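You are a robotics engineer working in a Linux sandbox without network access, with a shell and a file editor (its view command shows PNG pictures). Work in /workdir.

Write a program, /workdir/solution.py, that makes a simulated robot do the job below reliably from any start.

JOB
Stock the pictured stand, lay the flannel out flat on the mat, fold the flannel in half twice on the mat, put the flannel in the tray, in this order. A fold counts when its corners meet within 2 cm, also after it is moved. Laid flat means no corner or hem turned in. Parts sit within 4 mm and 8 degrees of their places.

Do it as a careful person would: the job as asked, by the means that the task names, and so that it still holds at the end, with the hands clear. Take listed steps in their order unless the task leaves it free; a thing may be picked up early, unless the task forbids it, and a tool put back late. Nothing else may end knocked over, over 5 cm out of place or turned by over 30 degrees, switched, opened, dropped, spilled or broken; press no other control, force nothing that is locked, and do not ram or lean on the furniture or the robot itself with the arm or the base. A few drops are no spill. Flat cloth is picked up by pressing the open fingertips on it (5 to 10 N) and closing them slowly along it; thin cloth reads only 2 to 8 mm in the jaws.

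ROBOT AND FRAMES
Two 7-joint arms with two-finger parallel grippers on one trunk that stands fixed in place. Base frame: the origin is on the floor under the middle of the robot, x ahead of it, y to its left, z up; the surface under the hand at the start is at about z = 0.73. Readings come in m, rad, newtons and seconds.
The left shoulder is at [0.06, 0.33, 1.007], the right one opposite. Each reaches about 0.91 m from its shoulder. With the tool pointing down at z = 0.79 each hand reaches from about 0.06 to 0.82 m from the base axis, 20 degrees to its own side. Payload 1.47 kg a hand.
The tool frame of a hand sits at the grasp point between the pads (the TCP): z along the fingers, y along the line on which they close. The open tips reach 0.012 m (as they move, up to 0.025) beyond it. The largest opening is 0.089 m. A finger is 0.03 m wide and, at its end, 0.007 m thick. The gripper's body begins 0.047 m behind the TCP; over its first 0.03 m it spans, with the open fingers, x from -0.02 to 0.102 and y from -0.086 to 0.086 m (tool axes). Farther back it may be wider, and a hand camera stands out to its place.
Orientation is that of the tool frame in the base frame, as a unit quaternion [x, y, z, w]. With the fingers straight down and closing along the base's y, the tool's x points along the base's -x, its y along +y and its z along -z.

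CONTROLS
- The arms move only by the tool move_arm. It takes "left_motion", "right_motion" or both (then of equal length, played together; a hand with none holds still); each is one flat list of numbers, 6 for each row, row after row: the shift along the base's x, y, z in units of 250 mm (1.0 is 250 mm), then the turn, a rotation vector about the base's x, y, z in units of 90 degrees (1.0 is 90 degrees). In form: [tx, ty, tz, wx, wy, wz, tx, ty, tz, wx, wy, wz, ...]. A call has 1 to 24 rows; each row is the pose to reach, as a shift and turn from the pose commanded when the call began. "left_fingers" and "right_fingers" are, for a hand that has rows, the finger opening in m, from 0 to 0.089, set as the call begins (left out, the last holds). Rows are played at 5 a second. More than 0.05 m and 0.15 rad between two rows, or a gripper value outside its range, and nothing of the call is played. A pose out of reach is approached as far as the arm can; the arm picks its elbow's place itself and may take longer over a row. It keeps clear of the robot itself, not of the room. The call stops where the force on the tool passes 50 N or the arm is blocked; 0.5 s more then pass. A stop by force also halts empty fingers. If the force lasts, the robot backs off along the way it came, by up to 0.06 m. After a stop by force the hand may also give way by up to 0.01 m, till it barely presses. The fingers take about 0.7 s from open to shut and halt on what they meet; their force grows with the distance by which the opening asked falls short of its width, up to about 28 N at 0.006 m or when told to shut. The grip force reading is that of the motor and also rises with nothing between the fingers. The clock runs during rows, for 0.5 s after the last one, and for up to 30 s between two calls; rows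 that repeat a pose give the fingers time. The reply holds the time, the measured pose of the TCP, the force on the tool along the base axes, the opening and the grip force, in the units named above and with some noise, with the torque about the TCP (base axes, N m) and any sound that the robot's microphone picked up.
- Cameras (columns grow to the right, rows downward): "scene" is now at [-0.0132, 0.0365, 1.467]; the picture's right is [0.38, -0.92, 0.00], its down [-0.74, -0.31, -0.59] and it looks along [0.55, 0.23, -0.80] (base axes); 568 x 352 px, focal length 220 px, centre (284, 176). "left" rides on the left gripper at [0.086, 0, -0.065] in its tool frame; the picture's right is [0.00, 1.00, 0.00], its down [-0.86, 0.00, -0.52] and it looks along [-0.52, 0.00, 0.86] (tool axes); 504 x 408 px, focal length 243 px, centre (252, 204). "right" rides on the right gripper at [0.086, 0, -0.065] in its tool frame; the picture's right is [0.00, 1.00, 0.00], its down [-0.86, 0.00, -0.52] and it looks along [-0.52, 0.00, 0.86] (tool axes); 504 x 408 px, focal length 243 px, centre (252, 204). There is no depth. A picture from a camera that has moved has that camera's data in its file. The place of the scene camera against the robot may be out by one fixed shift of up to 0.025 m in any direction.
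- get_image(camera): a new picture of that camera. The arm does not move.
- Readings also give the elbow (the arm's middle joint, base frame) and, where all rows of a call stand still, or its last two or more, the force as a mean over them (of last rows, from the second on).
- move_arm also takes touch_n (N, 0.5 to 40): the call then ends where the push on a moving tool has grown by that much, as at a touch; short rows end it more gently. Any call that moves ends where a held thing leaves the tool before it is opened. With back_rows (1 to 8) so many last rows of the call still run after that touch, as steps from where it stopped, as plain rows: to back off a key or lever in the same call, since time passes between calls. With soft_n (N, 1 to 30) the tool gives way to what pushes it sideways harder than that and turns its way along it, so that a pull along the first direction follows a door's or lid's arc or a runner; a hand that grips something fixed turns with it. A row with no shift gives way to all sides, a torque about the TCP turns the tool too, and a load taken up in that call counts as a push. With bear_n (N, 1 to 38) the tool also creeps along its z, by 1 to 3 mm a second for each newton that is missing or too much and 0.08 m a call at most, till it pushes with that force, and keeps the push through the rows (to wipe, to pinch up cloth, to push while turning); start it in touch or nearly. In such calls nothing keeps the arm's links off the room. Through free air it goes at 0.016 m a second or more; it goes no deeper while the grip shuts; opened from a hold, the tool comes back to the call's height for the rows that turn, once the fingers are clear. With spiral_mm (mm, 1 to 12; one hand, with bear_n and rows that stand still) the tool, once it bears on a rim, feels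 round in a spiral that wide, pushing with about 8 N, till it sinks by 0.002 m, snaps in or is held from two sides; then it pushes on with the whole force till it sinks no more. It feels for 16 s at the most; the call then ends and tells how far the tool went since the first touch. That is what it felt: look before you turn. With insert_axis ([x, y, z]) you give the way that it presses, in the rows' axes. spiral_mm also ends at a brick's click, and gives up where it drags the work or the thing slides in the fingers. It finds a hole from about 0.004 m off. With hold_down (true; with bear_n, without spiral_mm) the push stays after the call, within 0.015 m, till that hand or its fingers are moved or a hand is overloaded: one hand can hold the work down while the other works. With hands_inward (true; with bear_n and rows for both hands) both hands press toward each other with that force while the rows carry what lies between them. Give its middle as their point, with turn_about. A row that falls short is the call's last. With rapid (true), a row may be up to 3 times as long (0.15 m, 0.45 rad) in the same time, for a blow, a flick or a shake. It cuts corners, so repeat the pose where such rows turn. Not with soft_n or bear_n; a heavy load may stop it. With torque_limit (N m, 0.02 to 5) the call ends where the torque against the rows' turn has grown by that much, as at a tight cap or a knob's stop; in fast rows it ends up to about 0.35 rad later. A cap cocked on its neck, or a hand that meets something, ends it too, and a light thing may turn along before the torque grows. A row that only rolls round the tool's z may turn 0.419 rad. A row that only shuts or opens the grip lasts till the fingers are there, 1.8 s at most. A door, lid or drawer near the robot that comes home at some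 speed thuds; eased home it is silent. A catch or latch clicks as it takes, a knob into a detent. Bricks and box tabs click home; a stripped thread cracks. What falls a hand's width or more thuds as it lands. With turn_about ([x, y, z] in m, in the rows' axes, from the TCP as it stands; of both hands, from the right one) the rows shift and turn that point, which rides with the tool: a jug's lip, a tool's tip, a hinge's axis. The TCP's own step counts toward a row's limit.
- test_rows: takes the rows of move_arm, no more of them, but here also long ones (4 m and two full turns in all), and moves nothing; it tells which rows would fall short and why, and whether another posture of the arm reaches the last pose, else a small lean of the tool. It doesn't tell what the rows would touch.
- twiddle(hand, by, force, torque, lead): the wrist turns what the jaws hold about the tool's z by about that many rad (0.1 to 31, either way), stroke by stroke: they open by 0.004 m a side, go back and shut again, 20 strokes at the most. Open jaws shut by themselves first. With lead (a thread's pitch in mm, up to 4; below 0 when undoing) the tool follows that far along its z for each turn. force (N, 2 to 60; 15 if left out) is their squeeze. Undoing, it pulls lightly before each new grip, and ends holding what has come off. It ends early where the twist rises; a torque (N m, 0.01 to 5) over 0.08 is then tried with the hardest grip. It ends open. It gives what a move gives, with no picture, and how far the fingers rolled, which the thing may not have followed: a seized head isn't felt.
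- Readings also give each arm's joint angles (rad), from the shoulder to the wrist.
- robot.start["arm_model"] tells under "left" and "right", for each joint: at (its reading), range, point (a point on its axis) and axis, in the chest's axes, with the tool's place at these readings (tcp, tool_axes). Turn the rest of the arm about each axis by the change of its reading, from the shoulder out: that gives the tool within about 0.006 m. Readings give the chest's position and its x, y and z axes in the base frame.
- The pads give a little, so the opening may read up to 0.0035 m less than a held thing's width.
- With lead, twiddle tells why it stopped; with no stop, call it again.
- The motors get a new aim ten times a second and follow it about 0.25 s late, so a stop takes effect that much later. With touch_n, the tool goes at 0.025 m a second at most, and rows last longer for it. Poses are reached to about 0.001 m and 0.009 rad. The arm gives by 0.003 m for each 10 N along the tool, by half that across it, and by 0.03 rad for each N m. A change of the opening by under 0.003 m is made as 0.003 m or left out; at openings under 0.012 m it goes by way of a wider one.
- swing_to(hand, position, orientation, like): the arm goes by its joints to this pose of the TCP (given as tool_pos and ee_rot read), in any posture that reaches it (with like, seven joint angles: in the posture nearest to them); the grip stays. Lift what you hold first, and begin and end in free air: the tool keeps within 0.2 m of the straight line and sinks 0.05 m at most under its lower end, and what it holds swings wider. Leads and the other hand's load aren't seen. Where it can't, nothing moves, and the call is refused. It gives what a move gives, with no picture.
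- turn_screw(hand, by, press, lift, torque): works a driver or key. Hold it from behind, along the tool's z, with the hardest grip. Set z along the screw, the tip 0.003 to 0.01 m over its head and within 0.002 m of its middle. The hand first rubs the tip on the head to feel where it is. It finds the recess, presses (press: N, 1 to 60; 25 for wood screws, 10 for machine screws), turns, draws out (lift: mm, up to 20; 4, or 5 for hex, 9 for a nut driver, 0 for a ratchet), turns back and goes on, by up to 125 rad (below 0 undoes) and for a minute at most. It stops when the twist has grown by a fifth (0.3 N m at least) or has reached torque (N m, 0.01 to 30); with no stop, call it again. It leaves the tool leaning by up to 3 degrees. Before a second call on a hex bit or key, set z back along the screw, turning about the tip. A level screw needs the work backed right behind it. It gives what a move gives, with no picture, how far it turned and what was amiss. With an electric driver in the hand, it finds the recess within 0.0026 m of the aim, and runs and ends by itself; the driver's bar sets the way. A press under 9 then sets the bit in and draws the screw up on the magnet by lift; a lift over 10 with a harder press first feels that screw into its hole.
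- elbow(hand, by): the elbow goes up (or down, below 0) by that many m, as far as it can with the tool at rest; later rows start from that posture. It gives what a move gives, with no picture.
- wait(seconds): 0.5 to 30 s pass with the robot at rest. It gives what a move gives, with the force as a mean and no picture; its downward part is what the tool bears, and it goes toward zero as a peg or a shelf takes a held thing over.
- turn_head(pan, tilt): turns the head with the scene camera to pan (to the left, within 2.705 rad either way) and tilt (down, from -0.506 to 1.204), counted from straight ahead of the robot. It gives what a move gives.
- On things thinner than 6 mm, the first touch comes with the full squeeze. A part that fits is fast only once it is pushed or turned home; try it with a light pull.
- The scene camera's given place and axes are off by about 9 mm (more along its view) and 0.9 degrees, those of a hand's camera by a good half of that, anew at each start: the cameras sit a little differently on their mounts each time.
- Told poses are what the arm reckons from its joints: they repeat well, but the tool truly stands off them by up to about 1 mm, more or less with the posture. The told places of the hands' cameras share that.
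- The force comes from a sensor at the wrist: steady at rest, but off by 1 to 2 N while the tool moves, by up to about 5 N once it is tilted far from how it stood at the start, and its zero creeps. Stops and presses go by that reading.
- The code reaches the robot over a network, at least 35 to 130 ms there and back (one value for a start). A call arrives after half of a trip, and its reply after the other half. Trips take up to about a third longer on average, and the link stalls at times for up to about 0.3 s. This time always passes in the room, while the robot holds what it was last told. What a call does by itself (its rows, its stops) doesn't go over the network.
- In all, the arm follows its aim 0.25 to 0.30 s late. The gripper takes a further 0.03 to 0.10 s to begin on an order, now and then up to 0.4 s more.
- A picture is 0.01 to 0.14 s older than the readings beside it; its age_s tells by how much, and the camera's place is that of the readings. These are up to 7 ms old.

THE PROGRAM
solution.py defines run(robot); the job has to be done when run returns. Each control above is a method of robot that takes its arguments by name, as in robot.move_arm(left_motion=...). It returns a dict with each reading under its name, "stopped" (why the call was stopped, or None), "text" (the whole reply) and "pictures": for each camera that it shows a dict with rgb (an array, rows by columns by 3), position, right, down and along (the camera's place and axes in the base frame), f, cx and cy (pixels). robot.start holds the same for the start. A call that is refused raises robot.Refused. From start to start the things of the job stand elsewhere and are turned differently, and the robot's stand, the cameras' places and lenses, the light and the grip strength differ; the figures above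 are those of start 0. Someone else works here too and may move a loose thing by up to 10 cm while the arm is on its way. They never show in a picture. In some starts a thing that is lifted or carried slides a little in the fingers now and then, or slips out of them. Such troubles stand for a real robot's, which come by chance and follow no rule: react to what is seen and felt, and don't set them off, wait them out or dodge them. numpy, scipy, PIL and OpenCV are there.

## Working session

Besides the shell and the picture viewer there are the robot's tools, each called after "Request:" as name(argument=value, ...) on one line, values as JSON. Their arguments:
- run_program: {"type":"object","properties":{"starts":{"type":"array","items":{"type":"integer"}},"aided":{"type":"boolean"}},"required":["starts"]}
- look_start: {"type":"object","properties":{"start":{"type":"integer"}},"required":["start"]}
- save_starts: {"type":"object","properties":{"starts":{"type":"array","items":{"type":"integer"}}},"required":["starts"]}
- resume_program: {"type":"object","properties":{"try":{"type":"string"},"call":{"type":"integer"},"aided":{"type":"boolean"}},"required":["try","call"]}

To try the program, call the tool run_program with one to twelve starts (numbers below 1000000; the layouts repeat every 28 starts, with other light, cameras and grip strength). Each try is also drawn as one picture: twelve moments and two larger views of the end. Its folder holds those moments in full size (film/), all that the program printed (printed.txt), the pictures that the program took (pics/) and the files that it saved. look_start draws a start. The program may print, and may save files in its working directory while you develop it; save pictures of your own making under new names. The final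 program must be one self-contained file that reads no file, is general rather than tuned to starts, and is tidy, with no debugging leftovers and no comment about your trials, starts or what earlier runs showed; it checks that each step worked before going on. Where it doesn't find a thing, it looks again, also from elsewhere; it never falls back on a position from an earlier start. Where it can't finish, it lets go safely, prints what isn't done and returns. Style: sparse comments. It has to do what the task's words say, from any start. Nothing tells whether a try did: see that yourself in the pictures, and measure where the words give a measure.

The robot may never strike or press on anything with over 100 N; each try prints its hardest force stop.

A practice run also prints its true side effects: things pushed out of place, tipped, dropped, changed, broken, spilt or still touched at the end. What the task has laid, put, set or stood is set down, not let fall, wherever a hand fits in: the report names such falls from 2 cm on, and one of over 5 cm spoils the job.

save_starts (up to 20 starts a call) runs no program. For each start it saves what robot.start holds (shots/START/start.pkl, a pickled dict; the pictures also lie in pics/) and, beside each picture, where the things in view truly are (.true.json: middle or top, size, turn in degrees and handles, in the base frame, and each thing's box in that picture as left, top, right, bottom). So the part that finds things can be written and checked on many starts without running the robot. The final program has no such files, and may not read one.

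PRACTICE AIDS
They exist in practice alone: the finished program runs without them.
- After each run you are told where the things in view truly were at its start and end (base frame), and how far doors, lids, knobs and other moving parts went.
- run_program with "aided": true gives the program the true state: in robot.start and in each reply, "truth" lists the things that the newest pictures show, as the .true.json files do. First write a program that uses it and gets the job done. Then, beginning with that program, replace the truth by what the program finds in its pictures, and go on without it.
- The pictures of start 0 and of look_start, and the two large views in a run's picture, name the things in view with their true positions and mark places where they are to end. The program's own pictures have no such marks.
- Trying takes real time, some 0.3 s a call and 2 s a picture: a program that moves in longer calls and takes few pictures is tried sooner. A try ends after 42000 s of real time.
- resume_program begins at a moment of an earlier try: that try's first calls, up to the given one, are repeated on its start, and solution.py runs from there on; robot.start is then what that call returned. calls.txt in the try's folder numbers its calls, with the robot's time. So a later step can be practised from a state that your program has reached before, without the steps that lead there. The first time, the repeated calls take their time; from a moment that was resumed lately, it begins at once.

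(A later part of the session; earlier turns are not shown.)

View /workdir/view/a.png

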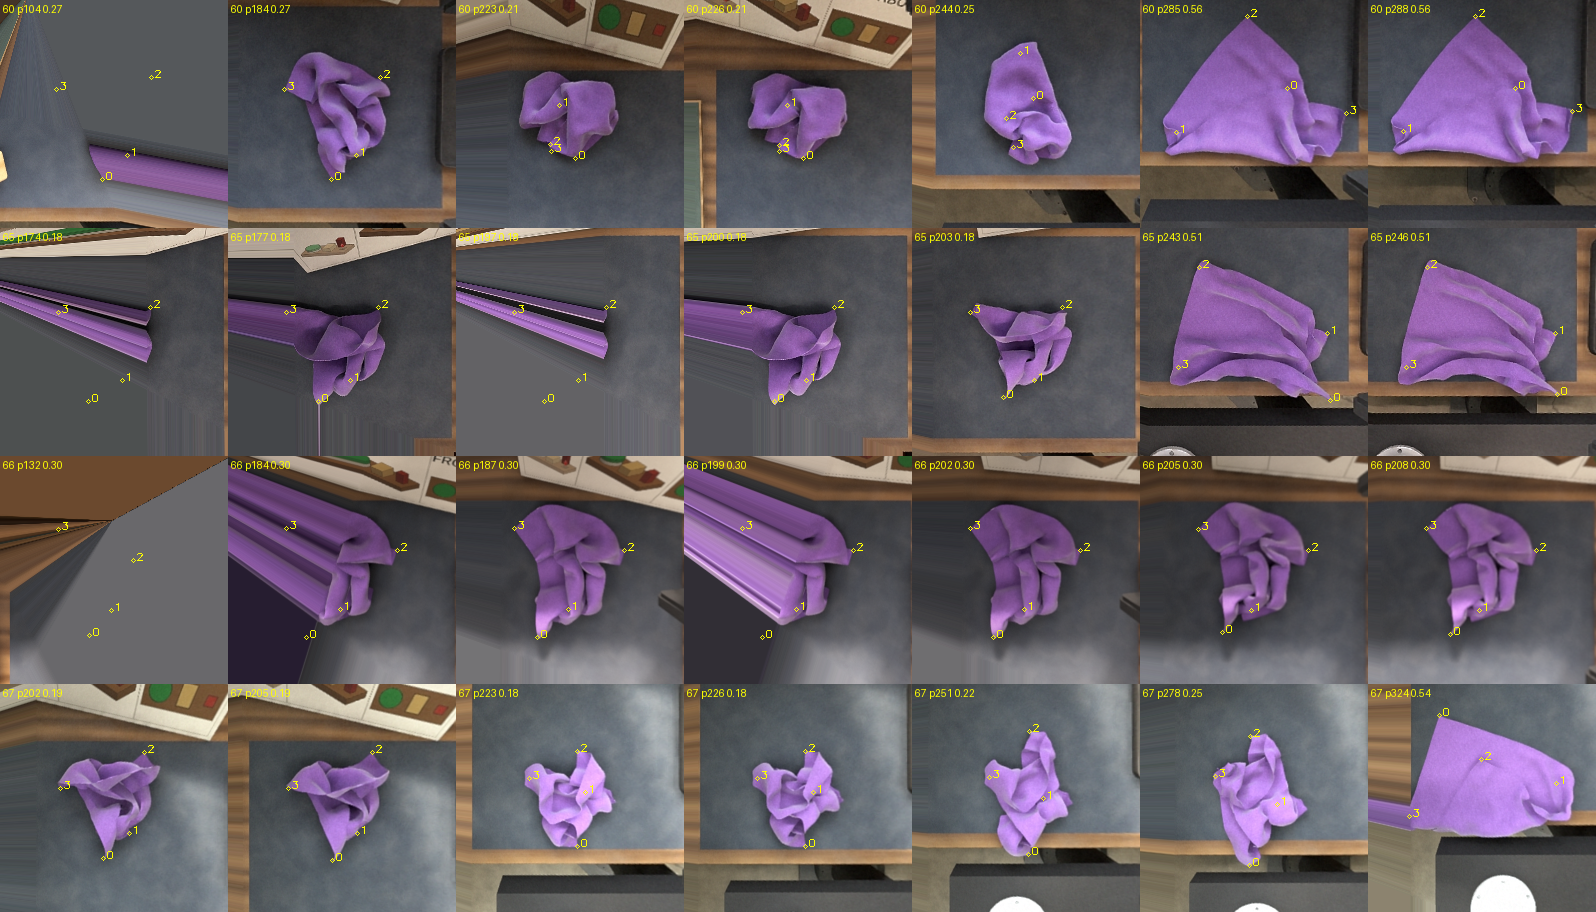

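```bash
cd /workdir; for s in 60 66 67; do echo "== $s"; awk '/STOCKED/{p=1} p{print} /STEP/{n++} n>=4{exit}' runs/035_start$s/log.txt | grep -vE "^shut" | sed -e 's/np.float64//g' -e 's/array//g' -e 's/np.True_/T/g' -e 's/np.False_/F/g'| cut -c1-160; done
```

```text
== 60
STOCKED t=240
tray 0.5576392603030322 [[-1.4  1.2 -0. ] t0.0/0 y-1.1]
tray again 0.651755830035195 [ 0.0019 -0.0008 -0.    ] goal [ 0.    -0.042  0.   ] 0.10000000000000009
tray grip 0.0029 [-0.64 -0.62  0.11]
tray slid 0.0029 [-0.32 -0.12  0.27] [0.0005 0.0002 0.0001]
tray 0.6115631884095538 [[ 0.3  4.  -0. ] t0.0/0 y-0.8]
outline 0.280 uneven 246.7 [0.1869 0.2478] open 0.27 top 0.792  own 355,250,1 403,199,1 561,151,1 536,344,2
spot [-0.0187  0.0286] 0.0
choose 3.42 [('right', ([0.3583, 0.2461]), (-2.44), T, 'c0[-3, 4, 1]'), ('left', ([0.5366, 0.3435]), (-2.09), T, 'c3[-1, 0, 2]')]
near right [-0.2286  5.1743] c0[-3, -1, 1]
  aloft right 2.3
  aloft right -0.1
  shut [0.0029]
pinch True ['right'] [0.0019]
near left [1.5945 0.6707] c3[-2, 0, 2]
  aloft left -0.1
  shut [0.0029]
pinch True ['left'] [0.0029]
outline 0.215 uneven 283.2 [0.2012 0.1578] open 0.21 top 0.799 PAIRS 14 50 own 527,288,4 634,321,1 553,337,7 540,336,1
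STEP lay the flannel out flat -> 0 t=344
spot [-0.0187  0.0286] 0.0
choose 10.06 None
  shut [0.0065]
pinch True ['left'] [0.006]
outline 0.258 uneven 248.5 [0.1519 0.2428] open 0.25 top 0.786  own 452,266,1 542,293,1 410,321,1 352,307,1
STEP lay the flannel out flat -> 0 t=374
spot [-0.0187  0.0286] 0.0
choose 6.70 [('left', ([0.5623, 0.262 ]), (-2.72), T, 'c1[-20, 31, 1]'), ('right', ([0.3756, 0.1878]), (-2.7), T, 'c0[76, 78, 1]')]
near left [-0.4509 -0.9096] c1[-20, 32, 1]
  aloft left 1.1
  aloft left -0.0
  shut [0.0036]
pinch True ['left'] [0.0031]
near right None c0[89, 76, 1]
  aloft right -0.2
  shut [0.0043]
pinch True ['right'] [0.0043]
stretched 0.19753401243112848 0.25345333312287716 0.0031 0.0043
hang open 0.16 top 1.075  own 779,192,264 744,401,287 710,237,75 723,141,174 [([0.7278, 0.3986, 1.0402]), ([0.7287, 0.1499, 1.0522])] [0.0031, 0.0043]
outline 0.581 uneven 172.2 [0.317  0.3135] open 0.56 top 0.774  own 424,170,2 340,393,14 568,252,8 379,66,23
STEP lay the flannel out flat -> 0 t=451
spot [-0.0187  0.0286] 0.0
choose 3.09 [('left', ([0.5721, 0.2515]), (-2.35), T, 'c2[-4, 0, 8]'), ('right', ([0.3801, 0.0519]), (-4.64), T, 'c3[-1, 14, 23]')]
near left [-2.761   0.6414] c2[-1, 0, 8]
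  aloft left 0.3
  shut [0.0029]
pinch True ['left'] [0.0029]
near right [ 4.0617 16.5727] c3[-5, -4, 23]
  aloft right 0.9
  shut [0.0079]
pinch True ['right'] [0.0024]
stretched 0.26097279124766526 0.27943474441699345 0.0029 0.0024
hang open 0.12 top 1.062  own 724,92,44 719,394,18 725,406,324 722,148,331 [([0.7276, 0.4118, 1.0405]), ([0.7293, 0.1358, 1.0518])] [0.0029, 0.0024]
outline 0.968 uneven 31.3 [0.3384 0.3389] open 0.94 top 0.759  own 588,54,1 638,376,12 314,421,1 287,142,1
STEP lay the flannel out flat -> 0 t=520
== 66
STOCKED t=232
tray 0.47183315592920194 [[-4.   4.5 -0. ] t0.0/0 y0.7]
tray again 0.8047016938156615 [ 0.0055 -0.0003 -0.    ] goal [0. 0. 0.] -0.25
tray grip 0.0029 [ 0.04 -0.75 -0.03]
tray slid 0.0029 [-0.44 -0.38  0.09] [ 0.0008  0.0005 -0.0003]
tray 0.4552763143763458 [[ 0.1  1.1 -0. ] t0.0/0 y-2.0]
leaflet 0.66211843 [[-2.3 -8.9 -0.5] t0.0/0 y-0.8] [0.7987 0.1671 0.8625] -0.23999999999999969
pushes [(([0.7062, 0.3235, 0.785 ]), -0.6400000000000001, ([ 0.1943, -0.0475])), (([0.6423, 0.0715, 0.784 ]), -0.2400000000000002, ([ 0.34  , -0.0832]))]
pushed None [0.3 0.  0. ] [-0.7 -0.5  0.8]
leaflet 0.74899465 [[ -2.9 -18.7  -0.5] t0.0/0 y-0.2] [0.8411 0.1513 0.8625] -0.08999999999999952
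outline 0.312 uneven 237.9 [0.2025 0.2419] open 0.3 top 0.796  own 439,368,16 483,309,1 604,194,1 647,417,1
spot [-0.0047  0.0095] 0.0
choose 6.39 None
  shut [0.0024]
pinch True ['left'] [0.0024]
outline 0.169 uneven 299.9 [0.1723 0.1612] open 0.16 top 0.799 PAIRS 41 54 own 443,312,2 461,206,1 525,282,1 497,312,1
STEP lay the flannel out flat -> 0 t=337
spot [-0.0047  0.0095] 0.0
choose 5.73 [('left', ([0.4964, 0.3669]), (-1.26), T, 'c3[1, -55, 1]'), ('right', ([0.4797, 0.1768]), (-4.76), T, 'c1[-19, 29, 1]')]
near left [ 1.425  -4.3073] c3[-1, -51, 1]
  aloft left 1.4
  aloft left -0.4
  shut [0.0033]
pinch True ['left'] [0.0029]
near right [-1.2519 15.9431] c1[-18, 13, 1]
  aloft right 3.2
  aloft right 0.1
  shut [0.0035]
pinch True ['right'] [0.0033]
stretched 0.1387522763412486 0.3183935231707502 0.0029 0.0033
hang open 0.17 top 1.08  own 796,229,125 746,156,308 770,296,192 773,480,256 [([0.742 , 0.4623, 1.0422]), ([0.742 , 0.1487, 1.0531])] [0.0029, 0.0033]
outline 0.599 uneven 182.7 [0.3356 0.3126] open 0.59 top 0.761  own 576,233,16 328,146,1 484,310,3 409,515,1
STEP lay the flannel out flat -> 0 t=426
spot [-0.0047  0.0095] 0.0
choose 2.72 [('right', ([0.2896, 0.1239]), (-3.09), T, 'c1[38, 22, 1]'), ('left', ([0.5803, 0.2293]), (-2.68), T, 'c0[-4, 4, 16]')]
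near right [-9.9475  5.6628] c1[48, 16, 1]
  aloft right 0.4
  shut [0.004]
pinch True ['right'] [0.0033]
near left [-8.1155  2.9936] c0[4, 1, 16]
  aloft left -0.2
  shut [0.0048]
pinch True ['left'] [0.0015]
stretched 0.27620457295138784 0.3170447201346651 0.0015 0.0033
hang open 0.14 top 1.084  own 742,475,313 750,178,341 685,266,134 756,371,18 [([0.7417, 0.4612, 1.042 ]), ([0.7424, 0.148 , 1.0538])] [0.0015, 0.0033]
outline 0.645 uneven 150.6 [0.3067 0.3309] open 0.65 top 0.771  own 349,468,1 377,187,21 517,241,36 656,348,11
STEP lay the flannel out flat -> 0 t=497
spot [-0.0047  0.0095] 0.0
choose 2.55 [('right', ([0.3185, 0.1629]), (-2.0), F, 'c1[59, 24, 21]'), ('left', ([0.3455, 0.4688]), (-1.75), T, 'c0[4, -1, 1]')]
near right [ 10.2254 -12.3344] c1[48, 36, 21]
  shut [0.0035]
pinch True ['right'] [0.0035]
near left [2.4406 3.6398] c0[2, -2, 1]
  aloft left -0.3
  shut [0.0029]
pinch True ['left'] [0.0029]
stretched 0.28856520582715983 0.3179302834343274 0.0029 0.0035
hang open 0.12 top 1.095  own 741,468,314 744,172,353 694,243,146 747,359,43 [([0.7414, 0.4613, 1.0422]), ([0.7426, 0.1482, 1.0537])] [0.0029, 0.0035]
outline 0.545 uneven 152.3 [0.3139 0.284 ] open 0.56 top 0.776  own 318,456,5 367,170,15 512,250,1 594,371,11
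STEP lay the flannel out flat -> 0 t=561
== 67
STOCKED t=246
tray 0.5359370159769857 [[-2.4  0.6 -0. ] t0.0/0 y-1.4]
tray again 0.6929898215370589 [ 0.003  -0.0006 -0.    ] goal [ 0.    -0.042  0.   ] -0.15000000000000002
tray grip 0.0027 [-0.25 -0.68 -0.09]
tray slid 0.0027 [0.15 0.91 0.08] [ 0.0002 -0.0002  0.    ]
tray 0.5206338464870977 [[-3.1  1.1 -0. ] t0.0/0 y0.2]
outline 0.187 uneven 272.7 [0.1828 0.1792] open 0.19 top 0.814  own 417,348,15 468,295,1 631,266,1 558,435,5
spot [-0.0187  0.0334] 0.0
choose 5.70 None
  shut [0.004]
pinch True ['left'] [0.0027]
outline 0.175 uneven 279.1 [0.1569 0.1848] open 0.18 top 0.787  own 251,301,1 361,285,1 444,301,1 389,398,1
STEP lay the flannel out flat -> 0 t=318
spot [-0.0187  0.0334] 0.0
choose 5.34 [('left', ([0.445 , 0.2974]), (-1.88), T, 'c2[-1, 4, 1]'), ('right', ([0.3436, 0.2274]), (-2.7), T, 'c1[17, 58, 1]')]
near left [0.2578 4.0591] c2[-1, 0, 1]
  aloft left 0.6
  shut [0.0027]
pinch True ['left'] [0.0024]
outline 0.217 uneven 262.4 [0.1624 0.226 ] open 0.22 top 0.781  own 199,305,-9 316,276,1 452,304,1 359,384,1
STEP lay the flannel out flat -> 0 t=353
spot [-0.0187  0.0334] 0.0
choose 6.10 [('left', ([0.3913, 0.3814]), (-3.6), T, 'c3[-32, 3, 1]'), ('right', ([0.2038, 0.3401]), (-2.41), T, 'c0[-5, -35, -9]')]
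near left [-8.8718  5.2683] c3[-23, -3, 1]
  aloft left 1.7
  aloft left -0.3
  shut [0.0044]
pinch True ['left'] [0.0027]
outline 0.242 uneven 254.1 [0.169  0.2294] open 0.25 top 0.778  own 189,344,-14 318,288,1 456,342,1 374,413,1
STEP lay the flannel out flat -> 0 t=394
spot [-0.0187  0.0334] 0.0
choose 5.90 [('right', ([0.3097, 0.2284]), (-2.46), T, 'c1[8, 60, 1]'), ('left', ([0.4549, 0.3385]), (-1.41), T, 'c2[1, 3, 1]')]
near right [-7.4953 -3.9765] c1[16, 64, 1]
  aloft right 0.3
  shut [0.004]
pinch True ['right'] [0.004]
near left None c3[-87, 16, 1]
near left [-1.6442  3.8642] c3[-11, 8, 1]
  aloft left 4.2
  aloft left 0.2
  shut [0.004]
pinch True ['left'] [0.004]
stretched 0.25443756419589414 0.31423816103686536 0.004 0.004
hang open 0.17 top 1.076  own 697,409,124 699,194,299 712,274,223 683,514,312 [([0.6794, 0.4833, 1.0387]), ([0.6792, 0.1739, 1.0514])] [0.004, 0.004]
outline 0.520 uneven 210.2 [0.3139 0.2383] open 0.54 top 0.766  own 438,457,1 302,220,1 352,373,13 198,544,-74
STEP lay the flannel out flat -> 0 t=474
```

```bash
cd /workdir; wc -l src/*.py dev/*.py | tail -60
```

```text
   278 src/10_core.py
   127 src/20_view.py
   329 src/25_shape.py
   122 src/28_bench.py
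   413 src/30_stand.py
   121 src/40_outline.py
   121 src/45_room.py
   491 src/50_cloth.py
    22 src/90_main.py
    83 dev/base0.py
    20 dev/corners.py
    12 dev/cu.py
    68 dev/devtools.py
    30 dev/eval_parts.py
    23 dev/exp_c1.py
    28 dev/exp_c2.py
    19 dev/exp_c3.py
    48 dev/exp_cloth.py
    34 dev/exp_l1.py
    65 dev/exp_l2.py
    57 dev/exp_l3.py
    12 dev/exp_l4.py
    19 dev/exp_l5.py
     8 dev/exp_l6.py
    17 dev/exp_l7.py
    23 dev/exp_l8.py
    21 dev/exp_l9.py
    16 dev/exp_s2.py
    11 dev/exp_stock.py
    18 dev/exp_survey.py
    28 dev/lab.py
    37 dev/lab_a.py
    10 dev/lab_b.py
    28 dev/lab_c.py
    49 dev/lib.py
    16 dev/mont.py
    21 dev/ortho.py
     9 dev/plan_pic.py
     6 dev/pm.py
    16 dev/rooms.py
     2 dev/sub.py
    22 dev/t_cloth.py
    26 dev/t_plan.py
    10 dev/t_stand.py
    14 dev/tops.py
    46 dev/tune.py
    12 dev/zoom.py
  3008 total
```

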